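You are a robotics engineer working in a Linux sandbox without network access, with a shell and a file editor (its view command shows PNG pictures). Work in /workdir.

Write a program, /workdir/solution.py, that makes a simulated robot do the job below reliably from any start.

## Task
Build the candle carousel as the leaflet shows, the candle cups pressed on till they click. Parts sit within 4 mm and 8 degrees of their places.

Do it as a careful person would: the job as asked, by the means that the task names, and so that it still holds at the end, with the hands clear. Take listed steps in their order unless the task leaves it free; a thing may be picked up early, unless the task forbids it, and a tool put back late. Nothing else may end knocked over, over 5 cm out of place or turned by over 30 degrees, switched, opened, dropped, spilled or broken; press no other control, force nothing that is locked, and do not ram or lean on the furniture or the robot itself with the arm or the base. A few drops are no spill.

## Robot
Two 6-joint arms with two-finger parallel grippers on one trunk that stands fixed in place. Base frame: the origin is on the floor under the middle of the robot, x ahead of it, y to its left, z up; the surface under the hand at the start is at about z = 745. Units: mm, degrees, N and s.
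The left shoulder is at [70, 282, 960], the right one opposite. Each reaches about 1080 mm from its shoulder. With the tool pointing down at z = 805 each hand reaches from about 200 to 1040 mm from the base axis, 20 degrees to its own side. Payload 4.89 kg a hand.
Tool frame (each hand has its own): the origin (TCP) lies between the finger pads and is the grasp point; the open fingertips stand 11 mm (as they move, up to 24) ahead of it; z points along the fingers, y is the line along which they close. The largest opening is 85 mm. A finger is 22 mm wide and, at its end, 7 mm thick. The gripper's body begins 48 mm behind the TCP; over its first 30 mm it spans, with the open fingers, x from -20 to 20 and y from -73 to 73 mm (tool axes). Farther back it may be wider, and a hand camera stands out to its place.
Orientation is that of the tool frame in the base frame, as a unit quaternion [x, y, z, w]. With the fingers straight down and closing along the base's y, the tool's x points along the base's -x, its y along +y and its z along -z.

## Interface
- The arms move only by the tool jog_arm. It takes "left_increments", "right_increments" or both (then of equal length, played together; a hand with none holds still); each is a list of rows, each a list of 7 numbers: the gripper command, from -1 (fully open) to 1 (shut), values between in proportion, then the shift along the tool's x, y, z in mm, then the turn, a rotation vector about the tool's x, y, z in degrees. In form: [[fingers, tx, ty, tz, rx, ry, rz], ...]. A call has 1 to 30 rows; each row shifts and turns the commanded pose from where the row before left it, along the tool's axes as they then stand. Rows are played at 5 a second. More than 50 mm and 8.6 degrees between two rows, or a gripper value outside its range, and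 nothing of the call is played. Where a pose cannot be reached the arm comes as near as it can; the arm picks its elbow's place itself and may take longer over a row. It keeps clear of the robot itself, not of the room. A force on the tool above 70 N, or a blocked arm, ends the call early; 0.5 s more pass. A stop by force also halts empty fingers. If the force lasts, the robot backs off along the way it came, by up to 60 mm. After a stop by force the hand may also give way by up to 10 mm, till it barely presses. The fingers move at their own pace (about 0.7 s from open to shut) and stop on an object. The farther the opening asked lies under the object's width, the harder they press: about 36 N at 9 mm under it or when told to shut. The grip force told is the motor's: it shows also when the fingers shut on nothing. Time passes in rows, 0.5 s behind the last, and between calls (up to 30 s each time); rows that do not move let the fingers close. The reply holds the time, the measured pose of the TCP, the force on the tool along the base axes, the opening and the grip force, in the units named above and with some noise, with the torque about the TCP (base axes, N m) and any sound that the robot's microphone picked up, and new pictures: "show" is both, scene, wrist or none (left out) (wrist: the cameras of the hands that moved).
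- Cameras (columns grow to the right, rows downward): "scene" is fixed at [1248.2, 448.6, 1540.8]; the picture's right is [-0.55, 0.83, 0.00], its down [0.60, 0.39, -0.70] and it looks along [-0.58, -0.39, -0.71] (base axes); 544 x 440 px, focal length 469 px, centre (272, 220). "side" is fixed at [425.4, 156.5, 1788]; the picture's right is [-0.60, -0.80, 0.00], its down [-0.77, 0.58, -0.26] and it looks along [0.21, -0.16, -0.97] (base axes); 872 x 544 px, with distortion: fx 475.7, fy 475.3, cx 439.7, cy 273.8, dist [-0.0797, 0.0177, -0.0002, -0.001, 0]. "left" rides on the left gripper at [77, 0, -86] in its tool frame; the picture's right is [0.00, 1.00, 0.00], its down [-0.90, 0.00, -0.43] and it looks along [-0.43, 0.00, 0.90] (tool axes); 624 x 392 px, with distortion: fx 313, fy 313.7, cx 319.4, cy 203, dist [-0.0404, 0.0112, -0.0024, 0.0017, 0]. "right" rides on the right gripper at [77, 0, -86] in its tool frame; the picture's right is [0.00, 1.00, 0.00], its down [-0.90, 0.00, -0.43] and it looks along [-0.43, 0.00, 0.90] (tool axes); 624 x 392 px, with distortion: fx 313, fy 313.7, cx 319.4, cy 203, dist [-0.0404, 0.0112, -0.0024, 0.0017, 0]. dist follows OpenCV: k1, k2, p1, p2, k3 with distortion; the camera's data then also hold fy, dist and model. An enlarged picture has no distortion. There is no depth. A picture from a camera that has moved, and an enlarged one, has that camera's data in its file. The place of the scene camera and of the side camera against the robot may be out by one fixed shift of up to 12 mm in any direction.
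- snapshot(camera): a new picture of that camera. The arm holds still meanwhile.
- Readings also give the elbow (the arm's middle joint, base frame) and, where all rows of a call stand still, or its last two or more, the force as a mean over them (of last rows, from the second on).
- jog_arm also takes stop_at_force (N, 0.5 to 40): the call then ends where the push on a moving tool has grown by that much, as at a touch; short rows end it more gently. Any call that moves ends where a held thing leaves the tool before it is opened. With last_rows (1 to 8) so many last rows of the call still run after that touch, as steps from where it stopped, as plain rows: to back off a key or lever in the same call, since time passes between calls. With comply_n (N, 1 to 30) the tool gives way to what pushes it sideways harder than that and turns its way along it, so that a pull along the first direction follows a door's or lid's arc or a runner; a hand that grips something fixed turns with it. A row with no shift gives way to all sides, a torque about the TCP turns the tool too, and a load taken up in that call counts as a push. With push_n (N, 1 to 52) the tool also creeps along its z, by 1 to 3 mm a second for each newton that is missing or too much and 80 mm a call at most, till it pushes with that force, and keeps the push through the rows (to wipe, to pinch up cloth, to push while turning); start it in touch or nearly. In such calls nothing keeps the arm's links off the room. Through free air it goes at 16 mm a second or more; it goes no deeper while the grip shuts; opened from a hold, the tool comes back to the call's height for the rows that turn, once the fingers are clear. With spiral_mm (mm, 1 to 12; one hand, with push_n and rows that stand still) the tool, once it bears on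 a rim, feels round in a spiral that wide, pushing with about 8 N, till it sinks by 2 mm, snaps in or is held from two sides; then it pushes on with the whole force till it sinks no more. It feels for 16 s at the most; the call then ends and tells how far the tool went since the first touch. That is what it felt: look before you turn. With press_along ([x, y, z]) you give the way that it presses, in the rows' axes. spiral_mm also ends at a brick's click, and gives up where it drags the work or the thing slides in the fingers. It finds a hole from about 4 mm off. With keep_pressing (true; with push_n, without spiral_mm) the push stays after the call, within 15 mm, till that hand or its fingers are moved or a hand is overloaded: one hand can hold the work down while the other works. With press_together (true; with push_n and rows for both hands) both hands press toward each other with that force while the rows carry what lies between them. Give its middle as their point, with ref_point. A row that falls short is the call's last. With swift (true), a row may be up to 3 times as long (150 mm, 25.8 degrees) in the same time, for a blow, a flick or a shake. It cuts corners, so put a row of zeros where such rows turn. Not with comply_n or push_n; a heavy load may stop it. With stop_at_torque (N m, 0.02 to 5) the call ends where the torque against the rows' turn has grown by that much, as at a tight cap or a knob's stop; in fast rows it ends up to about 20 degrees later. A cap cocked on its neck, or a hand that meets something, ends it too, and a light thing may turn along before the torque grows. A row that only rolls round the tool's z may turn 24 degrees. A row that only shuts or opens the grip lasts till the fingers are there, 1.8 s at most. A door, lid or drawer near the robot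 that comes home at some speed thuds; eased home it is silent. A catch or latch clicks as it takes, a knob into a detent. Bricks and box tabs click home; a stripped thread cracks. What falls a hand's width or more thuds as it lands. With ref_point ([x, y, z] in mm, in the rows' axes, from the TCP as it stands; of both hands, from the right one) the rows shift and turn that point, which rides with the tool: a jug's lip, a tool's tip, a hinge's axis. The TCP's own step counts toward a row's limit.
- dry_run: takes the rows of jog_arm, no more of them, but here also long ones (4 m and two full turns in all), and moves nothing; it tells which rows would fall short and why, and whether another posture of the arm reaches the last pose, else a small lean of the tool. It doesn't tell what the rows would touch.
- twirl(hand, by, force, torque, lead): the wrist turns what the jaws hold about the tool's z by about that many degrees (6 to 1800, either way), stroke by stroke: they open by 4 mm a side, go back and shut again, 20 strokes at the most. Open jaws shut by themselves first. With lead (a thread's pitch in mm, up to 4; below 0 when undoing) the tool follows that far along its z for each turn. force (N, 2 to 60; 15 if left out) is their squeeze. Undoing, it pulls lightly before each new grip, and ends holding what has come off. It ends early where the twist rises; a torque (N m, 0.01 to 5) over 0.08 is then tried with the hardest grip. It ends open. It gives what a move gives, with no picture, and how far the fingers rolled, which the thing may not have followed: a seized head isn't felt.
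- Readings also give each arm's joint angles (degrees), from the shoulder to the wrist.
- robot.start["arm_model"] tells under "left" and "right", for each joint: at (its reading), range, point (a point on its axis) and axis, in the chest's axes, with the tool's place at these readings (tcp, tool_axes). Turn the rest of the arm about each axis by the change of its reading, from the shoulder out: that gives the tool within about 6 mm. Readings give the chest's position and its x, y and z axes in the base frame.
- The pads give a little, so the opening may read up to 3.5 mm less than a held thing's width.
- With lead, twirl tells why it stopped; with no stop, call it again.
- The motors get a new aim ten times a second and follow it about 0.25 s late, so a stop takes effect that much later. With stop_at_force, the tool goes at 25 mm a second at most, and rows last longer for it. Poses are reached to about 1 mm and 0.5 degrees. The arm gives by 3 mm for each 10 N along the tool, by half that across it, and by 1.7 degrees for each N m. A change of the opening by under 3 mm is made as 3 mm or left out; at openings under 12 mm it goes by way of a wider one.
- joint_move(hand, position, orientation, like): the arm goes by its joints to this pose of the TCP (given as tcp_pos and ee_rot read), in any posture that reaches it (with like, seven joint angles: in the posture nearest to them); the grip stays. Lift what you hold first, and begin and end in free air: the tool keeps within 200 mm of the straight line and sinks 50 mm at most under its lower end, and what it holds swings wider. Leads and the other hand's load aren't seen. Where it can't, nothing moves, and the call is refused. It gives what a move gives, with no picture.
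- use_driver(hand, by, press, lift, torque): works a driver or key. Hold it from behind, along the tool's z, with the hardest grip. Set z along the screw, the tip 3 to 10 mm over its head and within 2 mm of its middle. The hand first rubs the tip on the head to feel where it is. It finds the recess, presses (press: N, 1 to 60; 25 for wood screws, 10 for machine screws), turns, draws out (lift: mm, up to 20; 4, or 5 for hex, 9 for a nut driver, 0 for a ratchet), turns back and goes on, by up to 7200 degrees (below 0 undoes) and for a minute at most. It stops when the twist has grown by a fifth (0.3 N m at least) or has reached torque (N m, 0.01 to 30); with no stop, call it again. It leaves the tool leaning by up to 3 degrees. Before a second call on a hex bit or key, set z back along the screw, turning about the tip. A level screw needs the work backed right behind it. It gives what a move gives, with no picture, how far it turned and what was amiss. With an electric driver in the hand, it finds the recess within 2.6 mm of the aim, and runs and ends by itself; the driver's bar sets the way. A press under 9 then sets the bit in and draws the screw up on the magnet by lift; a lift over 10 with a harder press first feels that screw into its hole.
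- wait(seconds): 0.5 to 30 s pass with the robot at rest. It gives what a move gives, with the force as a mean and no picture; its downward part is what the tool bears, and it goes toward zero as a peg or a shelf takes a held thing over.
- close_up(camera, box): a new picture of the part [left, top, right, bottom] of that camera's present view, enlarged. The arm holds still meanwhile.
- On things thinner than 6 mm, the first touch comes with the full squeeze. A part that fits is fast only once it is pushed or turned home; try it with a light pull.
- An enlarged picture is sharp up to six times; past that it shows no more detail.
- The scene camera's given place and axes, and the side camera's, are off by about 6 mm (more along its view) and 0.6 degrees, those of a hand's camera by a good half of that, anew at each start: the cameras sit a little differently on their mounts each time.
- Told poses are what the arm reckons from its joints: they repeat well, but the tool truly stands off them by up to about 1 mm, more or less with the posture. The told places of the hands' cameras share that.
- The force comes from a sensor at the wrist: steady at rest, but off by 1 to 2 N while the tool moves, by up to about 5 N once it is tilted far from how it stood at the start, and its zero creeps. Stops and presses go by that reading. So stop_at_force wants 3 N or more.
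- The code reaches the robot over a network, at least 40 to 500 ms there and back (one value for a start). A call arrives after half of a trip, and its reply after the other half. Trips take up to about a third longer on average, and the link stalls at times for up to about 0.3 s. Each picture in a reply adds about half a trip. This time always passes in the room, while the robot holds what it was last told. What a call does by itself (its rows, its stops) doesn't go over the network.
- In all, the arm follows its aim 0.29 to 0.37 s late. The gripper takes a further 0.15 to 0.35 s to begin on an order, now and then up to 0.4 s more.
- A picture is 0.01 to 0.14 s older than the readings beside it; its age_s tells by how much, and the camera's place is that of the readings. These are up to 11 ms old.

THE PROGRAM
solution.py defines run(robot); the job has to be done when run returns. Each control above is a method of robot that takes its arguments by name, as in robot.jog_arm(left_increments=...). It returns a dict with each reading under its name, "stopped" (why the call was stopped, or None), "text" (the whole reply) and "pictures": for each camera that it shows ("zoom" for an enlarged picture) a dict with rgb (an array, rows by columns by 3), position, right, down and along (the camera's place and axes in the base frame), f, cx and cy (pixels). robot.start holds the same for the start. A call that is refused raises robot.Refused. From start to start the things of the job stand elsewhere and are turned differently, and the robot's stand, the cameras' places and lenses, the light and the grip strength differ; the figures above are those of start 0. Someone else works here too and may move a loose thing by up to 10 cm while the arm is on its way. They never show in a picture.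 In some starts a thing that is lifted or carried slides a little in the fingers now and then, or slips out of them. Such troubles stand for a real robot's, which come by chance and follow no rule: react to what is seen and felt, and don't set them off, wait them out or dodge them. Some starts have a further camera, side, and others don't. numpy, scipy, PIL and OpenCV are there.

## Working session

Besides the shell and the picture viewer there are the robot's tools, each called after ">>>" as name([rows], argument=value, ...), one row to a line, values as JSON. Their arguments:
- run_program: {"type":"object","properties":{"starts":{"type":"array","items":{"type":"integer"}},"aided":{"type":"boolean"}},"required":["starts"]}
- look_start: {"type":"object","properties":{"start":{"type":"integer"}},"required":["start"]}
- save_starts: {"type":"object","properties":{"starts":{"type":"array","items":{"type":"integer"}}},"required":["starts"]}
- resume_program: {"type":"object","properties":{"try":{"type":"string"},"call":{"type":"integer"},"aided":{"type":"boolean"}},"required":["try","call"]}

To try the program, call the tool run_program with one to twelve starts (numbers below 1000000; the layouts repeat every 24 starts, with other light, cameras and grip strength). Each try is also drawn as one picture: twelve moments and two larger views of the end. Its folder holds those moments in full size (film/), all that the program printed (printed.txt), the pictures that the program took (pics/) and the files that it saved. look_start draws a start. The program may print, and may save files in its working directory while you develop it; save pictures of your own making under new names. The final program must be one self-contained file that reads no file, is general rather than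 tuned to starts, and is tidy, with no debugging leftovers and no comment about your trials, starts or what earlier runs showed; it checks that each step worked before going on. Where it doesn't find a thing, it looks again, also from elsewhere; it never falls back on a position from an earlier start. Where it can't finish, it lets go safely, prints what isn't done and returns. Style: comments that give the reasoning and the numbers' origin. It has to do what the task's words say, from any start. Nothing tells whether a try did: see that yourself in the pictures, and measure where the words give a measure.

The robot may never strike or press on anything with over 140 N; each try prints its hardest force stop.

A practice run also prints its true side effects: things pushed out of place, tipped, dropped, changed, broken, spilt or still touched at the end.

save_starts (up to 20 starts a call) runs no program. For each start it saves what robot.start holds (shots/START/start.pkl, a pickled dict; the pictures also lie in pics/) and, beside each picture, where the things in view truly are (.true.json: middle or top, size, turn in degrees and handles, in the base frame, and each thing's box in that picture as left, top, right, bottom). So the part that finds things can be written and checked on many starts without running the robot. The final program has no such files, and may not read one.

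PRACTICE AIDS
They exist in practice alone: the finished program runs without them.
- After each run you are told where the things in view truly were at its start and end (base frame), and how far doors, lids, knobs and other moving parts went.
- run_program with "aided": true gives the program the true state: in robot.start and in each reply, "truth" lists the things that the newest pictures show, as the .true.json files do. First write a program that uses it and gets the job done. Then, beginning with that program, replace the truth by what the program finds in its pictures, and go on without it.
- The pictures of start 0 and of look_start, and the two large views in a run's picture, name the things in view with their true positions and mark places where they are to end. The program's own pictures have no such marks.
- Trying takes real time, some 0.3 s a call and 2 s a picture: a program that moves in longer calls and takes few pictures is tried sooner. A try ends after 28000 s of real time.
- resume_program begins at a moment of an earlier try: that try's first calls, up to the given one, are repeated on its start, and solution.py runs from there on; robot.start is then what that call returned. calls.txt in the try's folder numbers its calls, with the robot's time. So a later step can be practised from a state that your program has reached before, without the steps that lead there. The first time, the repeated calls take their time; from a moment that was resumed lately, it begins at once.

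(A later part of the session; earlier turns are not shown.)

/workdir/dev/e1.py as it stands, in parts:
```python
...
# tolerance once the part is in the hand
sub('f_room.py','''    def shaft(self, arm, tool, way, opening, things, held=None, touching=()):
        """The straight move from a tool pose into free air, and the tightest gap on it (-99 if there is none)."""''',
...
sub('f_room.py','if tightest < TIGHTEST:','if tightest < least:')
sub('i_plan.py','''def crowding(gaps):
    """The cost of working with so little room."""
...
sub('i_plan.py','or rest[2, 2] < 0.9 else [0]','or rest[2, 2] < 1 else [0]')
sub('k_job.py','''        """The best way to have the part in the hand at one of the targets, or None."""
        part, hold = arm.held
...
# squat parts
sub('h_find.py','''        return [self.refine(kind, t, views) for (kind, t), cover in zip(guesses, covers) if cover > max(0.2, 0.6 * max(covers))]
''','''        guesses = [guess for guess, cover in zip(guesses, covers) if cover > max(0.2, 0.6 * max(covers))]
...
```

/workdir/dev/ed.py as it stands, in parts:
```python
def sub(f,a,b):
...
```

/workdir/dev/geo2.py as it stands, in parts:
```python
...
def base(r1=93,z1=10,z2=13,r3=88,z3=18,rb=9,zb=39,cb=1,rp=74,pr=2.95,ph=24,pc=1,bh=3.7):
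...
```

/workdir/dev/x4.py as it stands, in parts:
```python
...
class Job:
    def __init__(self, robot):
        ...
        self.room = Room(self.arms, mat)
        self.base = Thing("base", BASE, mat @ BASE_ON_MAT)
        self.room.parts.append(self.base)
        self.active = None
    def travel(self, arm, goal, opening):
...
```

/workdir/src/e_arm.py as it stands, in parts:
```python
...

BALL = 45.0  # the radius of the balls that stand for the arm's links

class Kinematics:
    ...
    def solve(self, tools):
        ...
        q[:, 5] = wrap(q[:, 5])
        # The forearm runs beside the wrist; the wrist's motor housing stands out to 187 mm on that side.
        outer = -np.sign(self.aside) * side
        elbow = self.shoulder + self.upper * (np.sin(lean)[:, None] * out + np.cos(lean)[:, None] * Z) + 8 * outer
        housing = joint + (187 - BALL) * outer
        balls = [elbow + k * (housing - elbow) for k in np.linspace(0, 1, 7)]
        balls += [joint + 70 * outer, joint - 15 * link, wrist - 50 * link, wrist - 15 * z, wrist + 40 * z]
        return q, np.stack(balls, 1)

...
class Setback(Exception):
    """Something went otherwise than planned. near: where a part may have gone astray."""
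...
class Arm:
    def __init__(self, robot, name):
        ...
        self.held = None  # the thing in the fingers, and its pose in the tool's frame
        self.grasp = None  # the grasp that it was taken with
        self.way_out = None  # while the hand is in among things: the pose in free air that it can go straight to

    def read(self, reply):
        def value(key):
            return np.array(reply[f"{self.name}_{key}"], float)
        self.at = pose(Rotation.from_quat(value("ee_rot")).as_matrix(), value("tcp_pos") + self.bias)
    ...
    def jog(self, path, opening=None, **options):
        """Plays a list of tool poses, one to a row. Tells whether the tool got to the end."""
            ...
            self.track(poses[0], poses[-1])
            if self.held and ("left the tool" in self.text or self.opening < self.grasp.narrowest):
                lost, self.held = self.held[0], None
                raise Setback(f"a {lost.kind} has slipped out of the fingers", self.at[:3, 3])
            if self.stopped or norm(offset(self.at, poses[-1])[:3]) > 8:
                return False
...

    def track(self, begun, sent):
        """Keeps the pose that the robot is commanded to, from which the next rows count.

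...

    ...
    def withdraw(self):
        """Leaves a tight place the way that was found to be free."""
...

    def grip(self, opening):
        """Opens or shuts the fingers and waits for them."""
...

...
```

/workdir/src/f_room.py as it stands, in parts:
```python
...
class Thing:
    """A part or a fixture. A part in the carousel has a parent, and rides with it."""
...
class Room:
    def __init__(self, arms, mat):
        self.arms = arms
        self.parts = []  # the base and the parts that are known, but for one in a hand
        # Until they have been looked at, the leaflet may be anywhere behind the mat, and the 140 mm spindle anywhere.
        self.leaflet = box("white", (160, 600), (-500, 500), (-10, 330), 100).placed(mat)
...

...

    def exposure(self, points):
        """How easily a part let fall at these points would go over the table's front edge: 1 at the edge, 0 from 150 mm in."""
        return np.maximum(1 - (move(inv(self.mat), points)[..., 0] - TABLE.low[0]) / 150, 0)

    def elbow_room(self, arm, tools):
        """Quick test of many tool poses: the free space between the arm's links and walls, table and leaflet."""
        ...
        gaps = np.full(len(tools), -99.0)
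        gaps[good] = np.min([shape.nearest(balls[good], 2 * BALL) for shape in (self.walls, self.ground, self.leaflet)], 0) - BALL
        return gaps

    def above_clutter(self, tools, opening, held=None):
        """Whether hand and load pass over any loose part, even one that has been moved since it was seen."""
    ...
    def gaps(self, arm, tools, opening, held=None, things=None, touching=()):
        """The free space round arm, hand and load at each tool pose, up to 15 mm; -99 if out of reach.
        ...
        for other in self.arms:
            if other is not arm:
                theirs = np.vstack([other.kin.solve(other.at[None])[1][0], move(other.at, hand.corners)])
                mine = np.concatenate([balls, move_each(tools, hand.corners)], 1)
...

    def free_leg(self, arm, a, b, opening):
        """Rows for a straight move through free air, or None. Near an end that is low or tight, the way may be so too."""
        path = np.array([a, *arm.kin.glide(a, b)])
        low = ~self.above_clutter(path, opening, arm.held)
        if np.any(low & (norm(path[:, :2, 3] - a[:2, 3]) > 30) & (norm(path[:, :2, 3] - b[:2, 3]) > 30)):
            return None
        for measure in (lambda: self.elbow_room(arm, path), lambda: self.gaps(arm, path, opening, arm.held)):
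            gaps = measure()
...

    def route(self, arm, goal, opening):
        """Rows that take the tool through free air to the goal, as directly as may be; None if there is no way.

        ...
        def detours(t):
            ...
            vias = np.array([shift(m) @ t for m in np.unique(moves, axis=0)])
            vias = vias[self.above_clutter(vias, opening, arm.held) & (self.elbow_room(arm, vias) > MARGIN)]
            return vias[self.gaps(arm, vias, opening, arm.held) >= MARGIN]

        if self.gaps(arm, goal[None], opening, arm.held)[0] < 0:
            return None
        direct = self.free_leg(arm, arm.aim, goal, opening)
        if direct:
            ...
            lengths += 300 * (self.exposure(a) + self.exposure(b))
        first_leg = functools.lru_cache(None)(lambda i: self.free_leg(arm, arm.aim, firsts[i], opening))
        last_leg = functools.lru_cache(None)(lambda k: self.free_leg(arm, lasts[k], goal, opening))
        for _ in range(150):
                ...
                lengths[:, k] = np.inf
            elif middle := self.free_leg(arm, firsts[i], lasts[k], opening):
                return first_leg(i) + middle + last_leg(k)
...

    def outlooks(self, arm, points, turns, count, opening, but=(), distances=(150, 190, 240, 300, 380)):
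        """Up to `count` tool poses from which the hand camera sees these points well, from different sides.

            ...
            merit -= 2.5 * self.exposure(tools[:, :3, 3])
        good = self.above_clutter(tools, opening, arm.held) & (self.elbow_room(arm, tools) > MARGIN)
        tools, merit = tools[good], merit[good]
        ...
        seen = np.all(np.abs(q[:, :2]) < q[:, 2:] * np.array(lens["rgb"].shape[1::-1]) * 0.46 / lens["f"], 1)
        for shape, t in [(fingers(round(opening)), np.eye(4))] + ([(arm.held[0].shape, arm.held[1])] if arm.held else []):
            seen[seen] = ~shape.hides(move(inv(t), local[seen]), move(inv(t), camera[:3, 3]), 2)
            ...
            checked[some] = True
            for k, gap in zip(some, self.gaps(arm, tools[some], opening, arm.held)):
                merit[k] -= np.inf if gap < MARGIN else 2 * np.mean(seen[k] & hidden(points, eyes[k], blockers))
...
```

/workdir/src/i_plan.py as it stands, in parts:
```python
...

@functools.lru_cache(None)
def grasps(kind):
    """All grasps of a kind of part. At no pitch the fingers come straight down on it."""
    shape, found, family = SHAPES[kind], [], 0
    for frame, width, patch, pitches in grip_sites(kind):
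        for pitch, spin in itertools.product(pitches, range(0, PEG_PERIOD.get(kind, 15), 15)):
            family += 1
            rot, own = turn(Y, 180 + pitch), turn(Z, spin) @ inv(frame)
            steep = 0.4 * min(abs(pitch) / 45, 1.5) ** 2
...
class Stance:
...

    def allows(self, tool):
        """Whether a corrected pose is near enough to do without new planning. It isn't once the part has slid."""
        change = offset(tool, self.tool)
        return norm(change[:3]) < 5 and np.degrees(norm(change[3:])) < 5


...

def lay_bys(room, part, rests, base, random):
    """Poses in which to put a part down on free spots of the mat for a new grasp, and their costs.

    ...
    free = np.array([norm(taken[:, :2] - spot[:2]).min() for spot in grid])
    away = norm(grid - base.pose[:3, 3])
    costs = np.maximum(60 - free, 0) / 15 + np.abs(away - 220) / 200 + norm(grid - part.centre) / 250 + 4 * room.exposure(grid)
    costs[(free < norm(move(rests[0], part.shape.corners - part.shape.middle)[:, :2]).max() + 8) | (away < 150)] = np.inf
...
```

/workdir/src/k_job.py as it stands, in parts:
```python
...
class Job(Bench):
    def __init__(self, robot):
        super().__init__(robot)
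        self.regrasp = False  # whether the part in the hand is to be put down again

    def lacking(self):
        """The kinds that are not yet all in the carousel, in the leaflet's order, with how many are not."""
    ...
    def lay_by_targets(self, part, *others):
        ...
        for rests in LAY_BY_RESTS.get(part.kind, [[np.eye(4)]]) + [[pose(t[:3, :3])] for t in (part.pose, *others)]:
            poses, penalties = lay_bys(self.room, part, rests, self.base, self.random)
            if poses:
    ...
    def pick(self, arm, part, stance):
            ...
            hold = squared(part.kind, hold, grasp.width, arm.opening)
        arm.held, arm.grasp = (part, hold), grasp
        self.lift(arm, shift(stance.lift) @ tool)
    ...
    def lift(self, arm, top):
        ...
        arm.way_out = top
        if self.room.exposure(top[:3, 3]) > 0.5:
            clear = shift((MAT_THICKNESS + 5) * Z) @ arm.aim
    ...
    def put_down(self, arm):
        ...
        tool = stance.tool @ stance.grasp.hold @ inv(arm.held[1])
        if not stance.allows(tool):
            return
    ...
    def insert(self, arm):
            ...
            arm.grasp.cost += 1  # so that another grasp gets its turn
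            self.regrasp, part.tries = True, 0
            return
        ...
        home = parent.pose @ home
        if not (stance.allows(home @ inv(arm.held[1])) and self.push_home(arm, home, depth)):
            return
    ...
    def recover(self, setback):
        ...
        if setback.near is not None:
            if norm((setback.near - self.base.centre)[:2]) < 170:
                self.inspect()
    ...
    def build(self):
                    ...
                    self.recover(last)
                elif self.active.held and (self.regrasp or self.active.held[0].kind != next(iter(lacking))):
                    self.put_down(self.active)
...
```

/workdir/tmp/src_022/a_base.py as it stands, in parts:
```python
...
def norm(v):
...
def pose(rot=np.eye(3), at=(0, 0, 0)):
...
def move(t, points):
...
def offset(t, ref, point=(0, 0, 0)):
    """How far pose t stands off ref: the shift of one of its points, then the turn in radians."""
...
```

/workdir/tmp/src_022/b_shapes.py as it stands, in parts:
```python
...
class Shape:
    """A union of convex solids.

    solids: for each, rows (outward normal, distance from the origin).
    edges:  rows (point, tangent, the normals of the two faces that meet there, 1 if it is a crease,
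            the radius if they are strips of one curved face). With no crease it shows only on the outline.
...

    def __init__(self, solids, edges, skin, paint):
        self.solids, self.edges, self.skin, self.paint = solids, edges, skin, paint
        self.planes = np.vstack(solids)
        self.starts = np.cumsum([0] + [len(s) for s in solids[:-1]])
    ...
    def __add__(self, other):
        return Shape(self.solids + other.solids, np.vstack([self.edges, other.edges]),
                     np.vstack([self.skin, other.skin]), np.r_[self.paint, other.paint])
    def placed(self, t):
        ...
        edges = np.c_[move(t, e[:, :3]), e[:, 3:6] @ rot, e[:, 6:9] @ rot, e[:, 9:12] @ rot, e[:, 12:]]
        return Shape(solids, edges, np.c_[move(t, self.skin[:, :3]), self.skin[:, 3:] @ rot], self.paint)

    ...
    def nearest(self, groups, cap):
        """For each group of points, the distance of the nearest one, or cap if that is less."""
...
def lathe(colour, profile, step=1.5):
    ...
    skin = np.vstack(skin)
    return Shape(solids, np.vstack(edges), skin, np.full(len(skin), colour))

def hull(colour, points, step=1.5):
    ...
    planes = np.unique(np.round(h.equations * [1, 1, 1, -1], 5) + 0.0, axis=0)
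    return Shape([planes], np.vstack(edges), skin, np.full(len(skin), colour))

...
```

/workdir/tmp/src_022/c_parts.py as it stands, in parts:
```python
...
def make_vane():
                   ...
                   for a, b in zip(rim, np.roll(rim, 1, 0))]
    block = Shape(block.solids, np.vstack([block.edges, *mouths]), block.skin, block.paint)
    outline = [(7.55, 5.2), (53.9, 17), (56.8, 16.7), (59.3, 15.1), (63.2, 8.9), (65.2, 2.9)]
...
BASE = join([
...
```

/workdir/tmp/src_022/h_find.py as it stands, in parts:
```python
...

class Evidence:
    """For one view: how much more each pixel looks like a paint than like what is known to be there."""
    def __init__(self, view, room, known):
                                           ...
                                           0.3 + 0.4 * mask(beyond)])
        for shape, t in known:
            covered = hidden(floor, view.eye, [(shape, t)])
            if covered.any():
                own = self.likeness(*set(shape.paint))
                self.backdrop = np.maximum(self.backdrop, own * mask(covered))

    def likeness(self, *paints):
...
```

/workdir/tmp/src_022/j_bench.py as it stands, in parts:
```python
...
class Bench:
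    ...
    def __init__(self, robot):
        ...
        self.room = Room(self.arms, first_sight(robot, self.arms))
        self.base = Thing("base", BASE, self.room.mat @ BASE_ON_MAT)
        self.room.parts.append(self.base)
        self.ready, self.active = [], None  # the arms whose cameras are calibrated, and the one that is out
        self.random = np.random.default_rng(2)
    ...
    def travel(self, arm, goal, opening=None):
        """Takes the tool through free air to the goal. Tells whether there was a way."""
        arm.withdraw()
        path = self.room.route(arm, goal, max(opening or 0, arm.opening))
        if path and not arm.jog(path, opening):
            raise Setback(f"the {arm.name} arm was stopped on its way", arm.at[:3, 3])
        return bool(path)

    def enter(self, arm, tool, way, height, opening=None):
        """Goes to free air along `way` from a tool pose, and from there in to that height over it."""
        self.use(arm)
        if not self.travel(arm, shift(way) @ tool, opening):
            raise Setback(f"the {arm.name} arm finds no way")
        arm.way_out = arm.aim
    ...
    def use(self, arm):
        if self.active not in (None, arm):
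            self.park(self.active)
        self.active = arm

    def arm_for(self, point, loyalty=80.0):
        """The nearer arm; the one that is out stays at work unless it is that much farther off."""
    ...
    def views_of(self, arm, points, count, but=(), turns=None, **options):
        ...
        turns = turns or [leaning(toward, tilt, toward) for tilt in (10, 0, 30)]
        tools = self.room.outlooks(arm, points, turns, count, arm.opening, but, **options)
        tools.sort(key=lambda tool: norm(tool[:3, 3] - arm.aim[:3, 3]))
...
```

View /workdir/tmp/a.png

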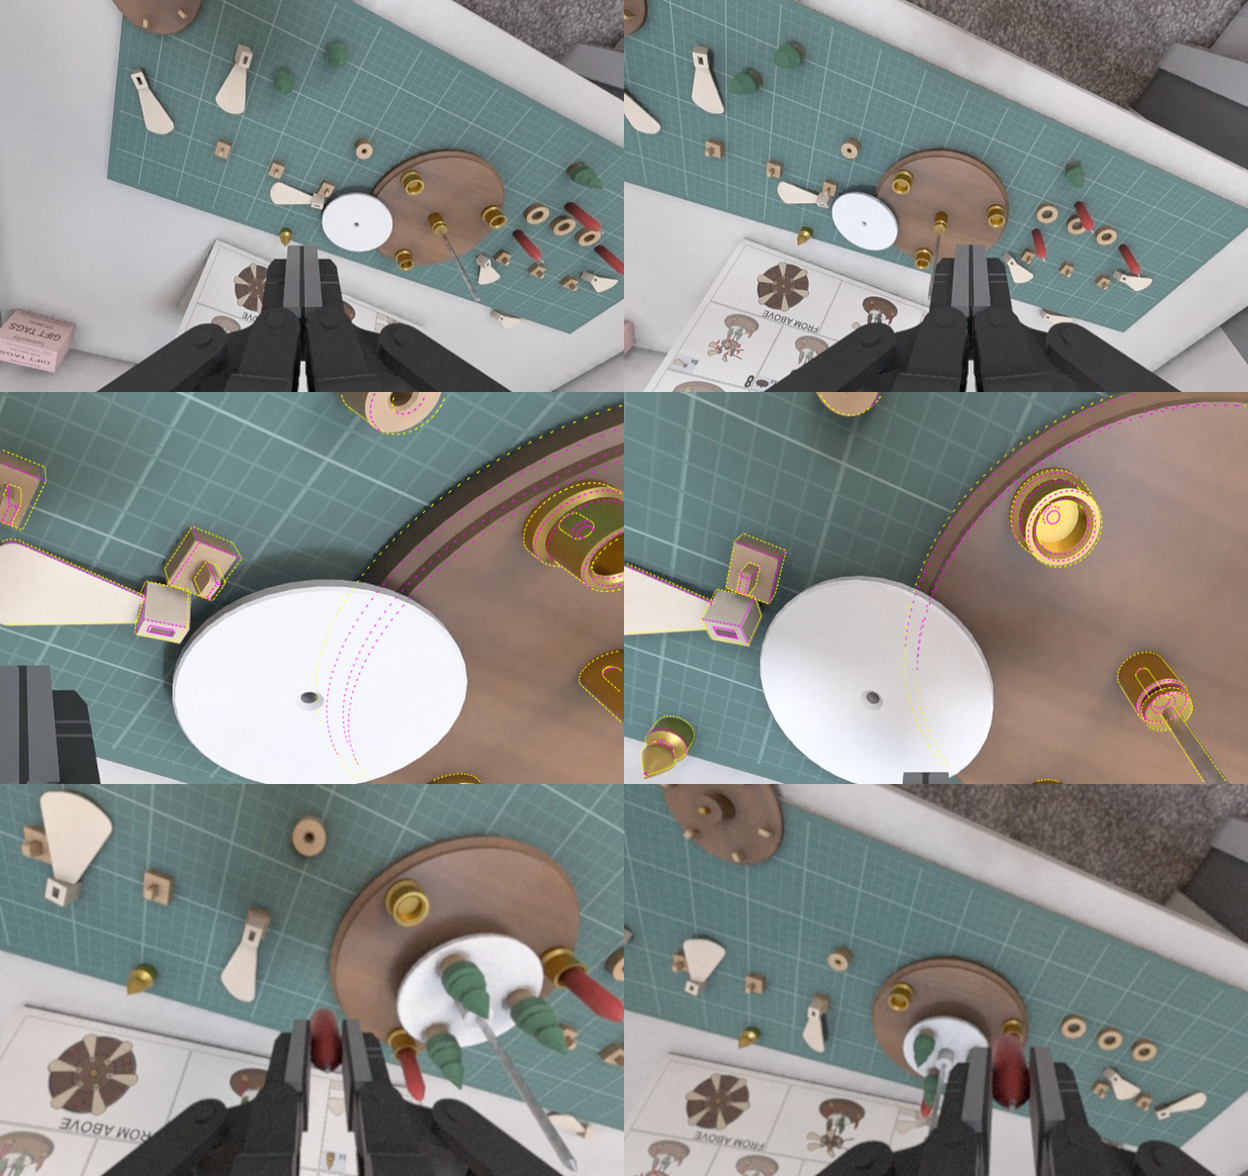

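```bash
cd /workdir/dev && export OMP_NUM_THREADS=1 OPENBLAS_NUM_THREADS=1 && cat > /tmp/e.py <<'EOF'
from ed import sub
# ---- arm model
sub('e_arm.py','BALL = 45.0  # the radius of the balls that stand for the arm\'s links','BALL = 60.0  # the radius of the balls that stand for the arm\'s links: that of the forearm\'s housings')
sub('e_arm.py','''        # The forearm runs beside the wrist; the wrist's motor housing stands out to 187 mm on that side.
        outer = -np.sign(self.aside) * side
        elbow = self.shoulder + self.upper * (np.sin(lean)[:, None] * out + np.cos(lean)[:, None] * Z) + 8 * outer
        housing = joint + (187 - BALL) * outer
        balls = [elbow + k * (housing - elbow) for k in np.linspace(0, 1, 7)]
        balls += [joint + 70 * outer, joint - 15 * link, wrist - 50 * link, wrist - 15 * z, wrist + 40 * z]
''','''        # The forearm runs 127 mm to one side of the wrist, and so 7 mm short of the shoulder's plane.
        outer = -np.sign(self.aside) * side
        elbow = self.shoulder + self.upper * (np.sin(lean)[:, None] * out + np.cos(lean)[:, None] * Z) - 7 * outer
        balls = [elbow + k * (joint + 127 * outer - elbow) for k in np.linspace(0, 1, 9)]
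        balls += [joint + 65 * outer, joint, wrist - 50 * link, wrist]
''')
sub('e_arm.py','''        self.grasp = None  # the grasp that it was taken with
''','''        self.grasp = None  # the grasp that it was taken with
        self.narrowest = 0.0  # Shut farther than this, the fingers no longer have that grasp.
        self.regrasp = False  # whether the thing is to be put down again
        self.out = False  # whether this is the arm at work
        self.berth = 0.0  # further room to leave round the links, once they have met something
''')
sub('e_arm.py','''            if self.held and ("left the tool" in self.text or self.opening < self.grasp.narrowest):
                lost, self.held = self.held[0], None
                raise Setback(f"a {lost.kind} has slipped out of the fingers", self.at[:3, 3])
            if self.stopped or''','''            if self.held and ("left the tool" in self.text or self.opening < self.narrowest):
                self.slipped()
            if self.stopped and "blocked" in self.text:
                self.berth += 10
                raise Setback(f"the {self.name} arm has met something")
            if self.stopped or''')
sub('e_arm.py','''    def track(self, begun, sent):''','''    def slipped(self):
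        """Finds out whether the load has gone, or has only twisted in the fingers and needs a new grasp."""
        held, self.held = self.held, None
        self.grip(0)
        if self.opening < 1:
            raise Setback(f"a {held[0].kind} has slipped out of the fingers", self.at[:3, 3])
        self.held, self.narrowest, self.regrasp = held, 1.0, True
        raise Setback(f"a {held[0].kind} has twisted in the fingers")

    def track(self, begun, sent):''')
# ---- room
sub('f_room.py','''        self.parts = []  # the base and the parts that are known, but for one in a hand
''','''        self.base = Thing("base", BASE, mat @ BASE_ON_MAT)
        self.parts = [self.base]  # and the parts that are known, but for one in a hand
''')
sub('f_room.py','''    def exposure(self, points):
        """How easily a part let fall at these points would go over the table's front edge: 1 at the edge, 0 from 150 mm in."""
        return np.maximum(1 - (move(inv(self.mat), points)[..., 0] - TABLE.low[0]) / 150, 0)
''','''    def from_edge(self, points):
        """How far these points lie behind the table's front edge."""
        return move(inv(self.mat), points)[..., 0] - TABLE.low[0]

    def from_axis(self, points):
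        """How far these points lie from the carousel's axis."""
        return norm((points - self.base.centre)[..., :2])

    def exposure(self, points):
        """From 0 to about 1, the harm if a part fell from these points: it may bounce off the table or into the carousel."""
        scatter = 90 + 0.5 * (points[..., 2] - self.mat[2, 3])
        return np.maximum(1 - self.from_edge(points) / scatter, 0) + 0.35 * np.clip((150 - self.from_axis(points)) / 60, 0, 1)
''')
sub('f_room.py','''        gaps[good] = np.min([shape.nearest(balls[good], 2 * BALL) for shape in (self.walls, self.ground, self.leaflet)], 0) - BALL
        return gaps
''','''        found = [shape.nearest(balls[good], 2 * BALL) for shape in (self.walls, self.ground, self.leaflet)]
        gaps[good] = np.min(found, 0) - BALL - arm.berth
        return gaps
''')
sub('f_room.py','''            if other is not arm:
                theirs''','''            if other is not arm and not other.out:  # One that is out will have drawn back by then.
                theirs''')
sub('f_room.py','''    def free_leg(self, arm, a, b, opening):''','''    def free_leg(self, arm, a, b):''')
s=open('/workdir/src/f_room.py').read()
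i,k=s.index('    def free_leg'),s.index('# ----',s.index('    def outlooks'))
t=s[i:k].replace(', opening)',')',0)
for a,b in (('self.above_clutter(path, opening,','self.above_clutter(path, arm.opening,'),('self.gaps(arm, path, opening,','self.gaps(arm, path, arm.opening,'),
  ('def route(self, arm, goal, opening):','def route(self, arm, goal):'),('(vias, opening,','(vias, arm.opening,'),('(arm, vias, opening,','(arm, vias, arm.opening,'),('goal[None], opening,','goal[None], arm.opening,'),
  ('arm.aim, goal, opening)','arm.aim, goal)'),('firsts[i], opening)','firsts[i])'),('lasts[k], goal, opening)','lasts[k], goal)'),('lasts[k], opening)','lasts[k])'),
  ('turns, count, opening, but','turns, count, but'),('(tools, opening, arm.held)','(tools, arm.opening, arm.held)'),('fingers(round(opening))','fingers(round(arm.opening))'),('tools[some], opening,','tools[some], arm.opening,')):
    assert t.count(a)==1,a
    t=t.replace(a,b)
open('/workdir/src/f_room.py','w').write(s[:i]+t+s[k:])
# ---- bench
sub('j_bench.py','''        self.base = Thing("base", BASE, self.room.mat @ BASE_ON_MAT)
        self.room.parts.append(self.base)
''','''        self.base = self.room.base
''')
sub('j_bench.py','''        """Takes the tool through free air to the goal. Tells whether there was a way."""
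        arm.withdraw()
        path = self.room.route(arm, goal, max(opening or 0, arm.opening))
        if path and not arm.jog(path, opening):
            raise Setback(f"the {arm.name} arm was stopped on its way", arm.at[:3, 3])
        return bool(path)
''','''        """Takes the tool through free air to the goal. Tells whether there was a way.

        The fingers are set only there: where the way begins, the spindle may still stand between their links.
        """
        arm.withdraw()
        path = self.room.route(arm, goal)
        if path and not arm.jog(path):
            raise Setback(f"the {arm.name} arm was stopped on its way", arm.at[:3, 3])
        if path and opening not in (None, arm.asked):
            arm.grip(opening)
        return bool(path)
''')
sub('j_bench.py','''            self.park(self.active)
        self.active = arm
''','''            self.park(self.active)
            self.active.out = False
        self.active, arm.out = arm, True
''')
sub('j_bench.py','turns, count, arm.opening, but','turns, count, but')
# ---- job
s=open('/workdir/src/k_job.py').read()
s=s.replace('''    def __init__(self, robot):
        super().__init__(robot)
        self.regrasp = False  # whether the part in the hand is to be put down again

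''','')
open('/workdir/src/k_job.py','w').write(s)
sub('k_job.py','''        if self.room.exposure(top[:3, 3]) > 0.5:''','''        if self.room.from_edge(top[:3, 3]) < 75:''')
sub('k_job.py','self.regrasp, part.tries = True, 0','arm.regrasp, part.tries = True, 0')
sub('k_job.py','(self.regrasp or self.active','(self.active.regrasp or self.active')
sub('k_job.py','arm.held, arm.grasp = (part, hold), grasp','arm.held, arm.grasp, arm.narrowest = (part, hold), grasp, grasp.narrowest')
sub('k_job.py','if norm((setback.near - self.base.centre)[:2]) < 170:','if self.room.from_axis(setback.near) < 170:')
sub('k_job.py','if not stance.allows(tool):','if not stance.allows(self.room, arm, tool):')
sub('k_job.py','stance.allows(home @ inv(arm.held[1]))','stance.allows(self.room, arm, home @ inv(arm.held[1]))')
sub('i_plan.py','''    def allows(self, tool):
        """Whether a corrected pose is near enough to do without new planning. It isn't once the part has slid."""
        change = offset(tool, self.tool)
        return norm(change[:3]) < 5 and np.degrees(norm(change[3:])) < 5
''','''    def allows(self, room, arm, tool):
        """Whether a corrected pose is near enough to do without new planning. It isn't once the part has slid.

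        Each degree moves the forearm by 5 mm, so its room is checked again.
        """
        change = offset(tool, self.tool)
        return norm(change[:3]) < 5 and np.degrees(norm(change[3:])) < 5 and room.elbow_room(arm, tool[None])[0] > 6
''')
sub('i_plan.py','''def lay_bys(room, part, rests, base, random):''','''def lay_bys(room, part, rests, random):''')
sub('i_plan.py','away = norm(grid - base.pose[:3, 3])','away = room.from_axis(grid)')
sub('i_plan.py','4 * room.exposure(grid)','np.maximum(150 - room.from_edge(grid), 0) / 40')
sub('k_job.py','rests, self.base, self.random)','rests, self.random)')
# ---- paints per solid
sub('b_shapes.py','''    solids: for each, rows (outward normal, distance from the origin).
''','''    solids: for each, rows (outward normal, distance from the origin), with the name of its colour in coats.
''')
sub('b_shapes.py','''    def __init__(self, solids, edges, skin, paint):
        self.solids, self.edges, self.skin, self.paint = solids, edges, skin, paint
''','''    def __init__(self, solids, coats, edges, skin, paint):
        self.solids, self.coats, self.edges, self.skin, self.paint = solids, np.array(coats), edges, skin, paint
''')
sub('b_shapes.py','Shape(self.solids + other.solids, np.vstack','Shape(self.solids + other.solids, np.r_[self.coats, other.coats], np.vstack')
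sub('b_shapes.py','return Shape(solids, edges, np.c_','return Shape(solids, self.coats, edges, np.c_')
sub('b_shapes.py','return Shape(solids, np.vstack(edges)','return Shape(solids, [colour] * len(solids), np.vstack(edges)')
sub('b_shapes.py','return Shape([planes], np.vstack(edges)','return Shape([planes], [colour], np.vstack(edges)')
sub('c_parts.py','Shape(block.solids, np.vstack','Shape(block.solids, block.coats, np.vstack')
sub('h_find.py','''class Evidence:''','''@functools.lru_cache(None)
def coated(shape, paint):
    """The piece of a shape that has one paint."""
    own = shape.paint == paint
    return Shape(list(itertools.compress(shape.solids, shape.coats == paint)), [paint], shape.edges[:0], shape.skin[own], shape.paint[own])


class Evidence:''')
sub('h_find.py','''        for shape, t in known:
            covered = hidden(floor, view.eye, [(shape, t)])
            if covered.any():
                own = self.likeness(*set(shape.paint))
                self.backdrop = np.maximum(self.backdrop, own * mask(covered))
''','''        for paint in PAINTS:
            covered = hidden(floor, view.eye, [(coated(shape, paint), t) for shape, t in known if paint in shape.coats])
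            if covered.any():
                self.backdrop = np.maximum(self.backdrop, self.likeness(paint) * mask(covered))
''')
EOF
PYTHONPATH=. python3 /tmp/e.py; grep -n "regrasp" ../src/*.py dev/*.py 2>/dev/null; grep -n regrasp *.py | cut -c1-80
```

```text
../src/e_arm.py:146:        self.regrasp = False  # whether the thing is to be put down again
../src/e_arm.py:186:        self.held, self.narrowest, self.regrasp = held, 1.0, True
../src/k_job.py:21:        self.regrasp = False  # whether the part in the hand is to be put down again
../src/k_job.py:51:        self.regrasp = not plan
../src/k_job.py:52:        if self.regrasp:
../src/k_job.py:200:            self.regrasp, part.tries = True, 0
../src/k_job.py:288:                elif self.active.held and (self.regrasp or self.active.held[0].kind != next(iter(lacking))):
dumps.py:20:    j.base=room.parts[0];j.ready=[];j.active=None;j.regrasp=S['regra
e1.py:85:sub('k_job.py','''            self.regrasp, part.tries = True, 0
e1.py:87:            self.regrasp, part.tries = True, 0
t25.py:17:        plan=j.plan(part);how='stage' if j.regrasp else 'direct'
trace.py:14:        held=a.held and (a.held[0].kind,a.held[1],a.grasp.width,a.grTraceback (most recent call last):
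  File "/tmp/e.py", line 74, in <module>
    i,k=s.index('    def free_leg'),s.index('# ----',s.index('    def outlooks'))
                                    ~~~~~~~^^^^^^^^^^^^^^^^^^^^^^^^^^^^^^^^^^^^^^
ValueError: substring not found
```

```bash
cd /workdir; wc -l src/*; cat /tmp/e.py
```

```text
    96 src/a_base.py
   157 src/b_shapes.py
   109 src/c_parts.py
   182 src/d_vision.py
   240 src/e_arm.py
   246 src/f_room.py
   104 src/g_layout.py
   239 src/h_find.py
   283 src/i_plan.py
   316 src/j_bench.py
   329 src/k_job.py
  2301 total
from ed import sub
# ---- arm model
sub('e_arm.py','BALL = 45.0  # the radius of the balls that stand for the arm\'s links','BALL = 60.0  # the radius of the balls that stand for the arm\'s links: that of the forearm\'s housings')
sub('e_arm.py','''        # The forearm runs beside the wrist; the wrist's motor housing stands out to 187 mm on that side.
        outer = -np.sign(self.aside) * side
        elbow = self.shoulder + self.upper * (np.sin(lean)[:, None] * out + np.cos(lean)[:, None] * Z) + 8 * outer
        housing = joint + (187 - BALL) * outer
        balls = [elbow + k * (housing - elbow) for k in np.linspace(0, 1, 7)]
        balls += [joint + 70 * outer, joint - 15 * link, wrist - 50 * link, wrist - 15 * z, wrist + 40 * z]
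''','''        # The forearm runs 127 mm to one side of the wrist, and so 7 mm short of the shoulder's plane.
        outer = -np.sign(self.aside) * side
        elbow = self.shoulder + self.upper * (np.sin(lean)[:, None] * out + np.cos(lean)[:, None] * Z) - 7 * outer
        balls = [elbow + k * (joint + 127 * outer - elbow) for k in np.linspace(0, 1, 9)]
        balls += [joint + 65 * outer, joint, wrist - 50 * link, wrist]
''')
sub('e_arm.py','''        self.grasp = None  # the grasp that it was taken with
''','''        self.grasp = None  # the grasp that it was taken with
        self.narrowest = 0.0  # Shut farther than this, the fingers no longer have that grasp.
        self.regrasp = False  # whether the thing is to be put down again
        self.out = False  # whether this is the arm at work
        self.berth = 0.0  # further room to leave round the links, once they have met something
''')
sub('e_arm.py','''            if self.held and ("left the tool" in self.text or self.opening < self.grasp.narrowest):
                lost, self.held = self.held[0], None
                raise Setback(f"a {lost.kind} has slipped out of the fingers", self.at[:3, 3])
            if self.stopped or''','''            if self.held and ("left the tool" in self.text or self.opening < self.narrowest):
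                self.slipped()
            if self.stopped and "blocked" in self.text:
                self.berth += 10
                raise Setback(f"the {self.name} arm has met something")
            if self.stopped or''')
sub('e_arm.py','''    def track(self, begun, sent):''','''    def slipped(self):
        """Finds out whether the load has gone, or has only twisted in the fingers and needs a new grasp."""
        held, self.held = self.held, None
        self.grip(0)
        if self.opening < 1:
            raise Setback(f"a {held[0].kind} has slipped out of the fingers", self.at[:3, 3])
        self.held, self.narrowest, self.regrasp = held, 1.0, True
        raise Setback(f"a {held[0].kind} has twisted in the fingers")

    def track(self, begun, sent):''')
# ---- room
sub('f_room.py','''        self.parts = []  # the base and the parts that are known, but for one in a hand
''','''        self.base = Thing("base", BASE, mat @ BASE_ON_MAT)
        self.parts = [self.base]  # and the parts that are known, but for one in a hand
''')
sub('f_room.py','''    def exposure(self, points):
        """How easily a part let fall at these points would go over the table's front edge: 1 at the edge, 0 from 150 mm in."""
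        return np.maximum(1 - (move(inv(self.mat), points)[..., 0] - TABLE.low[0]) / 150, 0)
''','''    def from_edge(self, points):
        """How far these points lie behind the table's front edge."""
        return move(inv(self.mat), points)[..., 0] - TABLE.low[0]

    def from_axis(self, points):
        """How far these points lie from the carousel's axis."""
        return norm((points - self.base.centre)[..., :2])

    def exposure(self, points):
        """From 0 to about 1, the harm if a part fell from these points: it may bounce off the table or into the carousel."""
        scatter = 90 + 0.5 * (points[..., 2] - self.mat[2, 3])
        return np.maximum(1 - self.from_edge(points) / scatter, 0) + 0.35 * np.clip((150 - self.from_axis(points)) / 60, 0, 1)
''')
sub('f_room.py','''        gaps[good] = np.min([shape.nearest(balls[good], 2 * BALL) for shape in (self.walls, self.ground, self.leaflet)], 0) - BALL
        return gaps
''','''        found = [shape.nearest(balls[good], 2 * BALL) for shape in (self.walls, self.ground, self.leaflet)]
        gaps[good] = np.min(found, 0) - BALL - arm.berth
        return gaps
''')
sub('f_room.py','''            if other is not arm:
                theirs''','''            if other is not arm and not other.out:  # One that is out will have drawn back by then.
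                theirs''')
sub('f_room.py','''    def free_leg(self, arm, a, b, opening):''','''    def free_leg(self, arm, a, b):''')
s=open('/workdir/src/f_room.py').read()
i,k=s.index('    def free_leg'),s.index('# ----',s.index('    def outlooks'))
t=s[i:k].replace(', opening)',')',0)
for a,b in (('self.above_clutter(path, opening,','self.above_clutter(path, arm.opening,'),('self.gaps(arm, path, opening,','self.gaps(arm, path, arm.opening,'),
  ('def route(self, arm, goal, opening):','def route(self, arm, goal):'),('(vias, opening,','(vias, arm.opening,'),('(arm, vias, opening,','(arm, vias, arm.opening,'),('goal[None], opening,','goal[None], arm.opening,'),
  ('arm.aim, goal, opening)','arm.aim, goal)'),('firsts[i], opening)','firsts[i])'),('lasts[k], goal, opening)','lasts[k], goal)'),('lasts[k], opening)','lasts[k])'),
  ('turns, count, opening, but','turns, count, but'),('(tools, opening, arm.held)','(tools, arm.opening, arm.held)'),('fingers(round(opening))','fingers(round(arm.opening))'),('tools[some], opening,','tools[some], arm.opening,')):
    t=t.replace(a,b)
open('/workdir/src/f_room.py','w').write(s[:i]+t+s[k:])
# ---- bench
sub('j_bench.py','''        self.base = Thing("base", BASE, self.room.mat @ BASE_ON_MAT)
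        self.room.parts.append(self.base)
''','''        self.base = self.room.base
''')
sub('j_bench.py','''        """Takes the tool through free air to the goal. Tells whether there was a way."""
        arm.withdraw()
        path = self.room.route(arm, goal, max(opening or 0, arm.opening))
        if path and not arm.jog(path, opening):
            raise Setback(f"the {arm.name} arm was stopped on its way", arm.at[:3, 3])
        return bool(path)
''','''        """Takes the tool through free air to the goal. Tells whether there was a way.

        The fingers are set only there: where the way begins, the spindle may still stand between their links.
        """
        arm.withdraw()
        path = self.room.route(arm, goal)
        if path and not arm.jog(path):
            raise Setback(f"the {arm.name} arm was stopped on its way", arm.at[:3, 3])
        if path and opening not in (None, arm.asked):
            arm.grip(opening)
        return bool(path)
''')
sub('j_bench.py','''            self.park(self.active)
        self.active = arm
''','''            self.park(self.active)
            self.active.out = False
        self.active, arm.out = arm, True
''')
sub('j_bench.py','turns, count, arm.opening, but','turns, count, but')
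# ---- job
s=open('/workdir/src/k_job.py').read()
s=s.replace('''    def __init__(self, robot):
        super().__init__(robot)
        self.regrasp = False  # whether the part in the hand is to be put down again

''','')
open('/workdir/src/k_job.py','w').write(s)
sub('k_job.py','''        if self.room.exposure(top[:3, 3]) > 0.5:''','''        if self.room.from_edge(top[:3, 3]) < 75:''')
sub('k_job.py','self.regrasp, part.tries = True, 0','arm.regrasp, part.tries = True, 0')
sub('k_job.py','(self.regrasp or self.active','(self.active.regrasp or self.active')
sub('k_job.py','arm.held, arm.grasp = (part, hold), grasp','arm.held, arm.grasp, arm.narrowest = (part, hold), grasp, grasp.narrowest')
sub('k_job.py','if norm((setback.near - self.base.centre)[:2]) < 170:','if self.room.from_axis(setback.near) < 170:')
sub('k_job.py','if not stance.allows(tool):','if not stance.allows(self.room, arm, tool):')
sub('k_job.py','stance.allows(home @ inv(arm.held[1]))','stance.allows(self.room, arm, home @ inv(arm.held[1]))')
sub('i_plan.py','''    def allows(self, tool):
        """Whether a corrected pose is near enough to do without new planning. It isn't once the part has slid."""
        change = offset(tool, self.tool)
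        return norm(change[:3]) < 5 and np.degrees(norm(change[3:])) < 5
''','''    def allows(self, room, arm, tool):
        """Whether a corrected pose is near enough to do without new planning. It isn't once the part has slid.

        Each degree moves the forearm by 5 mm, so its room is checked again.
        """
        change = offset(tool, self.tool)
        return norm(change[:3]) < 5 and np.degrees(norm(change[3:])) < 5 and room.elbow_room(arm, tool[None])[0] > 6
''')
sub('i_plan.py','''def lay_bys(room, part, rests, base, random):''','''def lay_bys(room, part, rests, random):''')
sub('i_plan.py','away = norm(grid - base.pose[:3, 3])','away = room.from_axis(grid)')
sub('i_plan.py','4 * room.exposure(grid)','np.maximum(150 - room.from_edge(grid), 0) / 40')
sub('k_job.py','rests, self.base, self.random)','rests, self.random)')
# ---- paints per solid
sub('b_shapes.py','''    solids: for each, rows (outward normal, distance from the origin).
''','''    solids: for each, rows (outward normal, distance from the origin), with the name of its colour in coats.
''')
sub('b_shapes.py','''    def __init__(self, solids, edges, skin, paint):
        self.solids, self.edges, self.skin, self.paint = solids, edges, skin, paint
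''','''    def __init__(self, solids, coats, edges, skin, paint):
        self.solids, self.coats, self.edges, self.skin, self.paint = solids, np.array(coats), edges, skin, paint
''')
sub('b_shapes.py','Shape(self.solids + other.solids, np.vstack','Shape(self.solids + other.solids, np.r_[self.coats, other.coats], np.vstack')
sub('b_shapes.py','return Shape(solids, edges, np.c_','return Shape(solids, self.coats, edges, np.c_')
sub('b_shapes.py','return Shape(solids, np.vstack(edges)','return Shape(solids, [colour] * len(solids), np.vstack(edges)')
sub('b_shapes.py','return Shape([planes], np.vstack(edges)','return Shape([planes], [colour], np.vstack(edges)')
sub('c_parts.py','Shape(block.solids, np.vstack','Shape(block.solids, block.coats, np.vstack')
sub('h_find.py','''class Evidence:''','''@functools.lru_cache(None)
def coated(shape, paint):
    """The piece of a shape that has one paint."""
    own = shape.paint == paint
    return Shape(list(itertools.compress(shape.solids, shape.coats == paint)), [paint], shape.edges[:0], shape.skin[own], shape.paint[own])


class Evidence:''')
sub('h_find.py','''        for shape, t in known:
            covered = hidden(floor, view.eye, [(shape, t)])
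            if covered.any():
                own = self.likeness(*set(shape.paint))
                self.backdrop = np.maximum(self.backdrop, own * mask(covered))
''','''        for paint in PAINTS:
            covered = hidden(floor, view.eye, [(coated(shape, paint), t) for shape, t in known if paint in shape.coats])
            if covered.any():
                self.backdrop = np.maximum(self.backdrop, self.likeness(paint) * mask(covered))
''')
```

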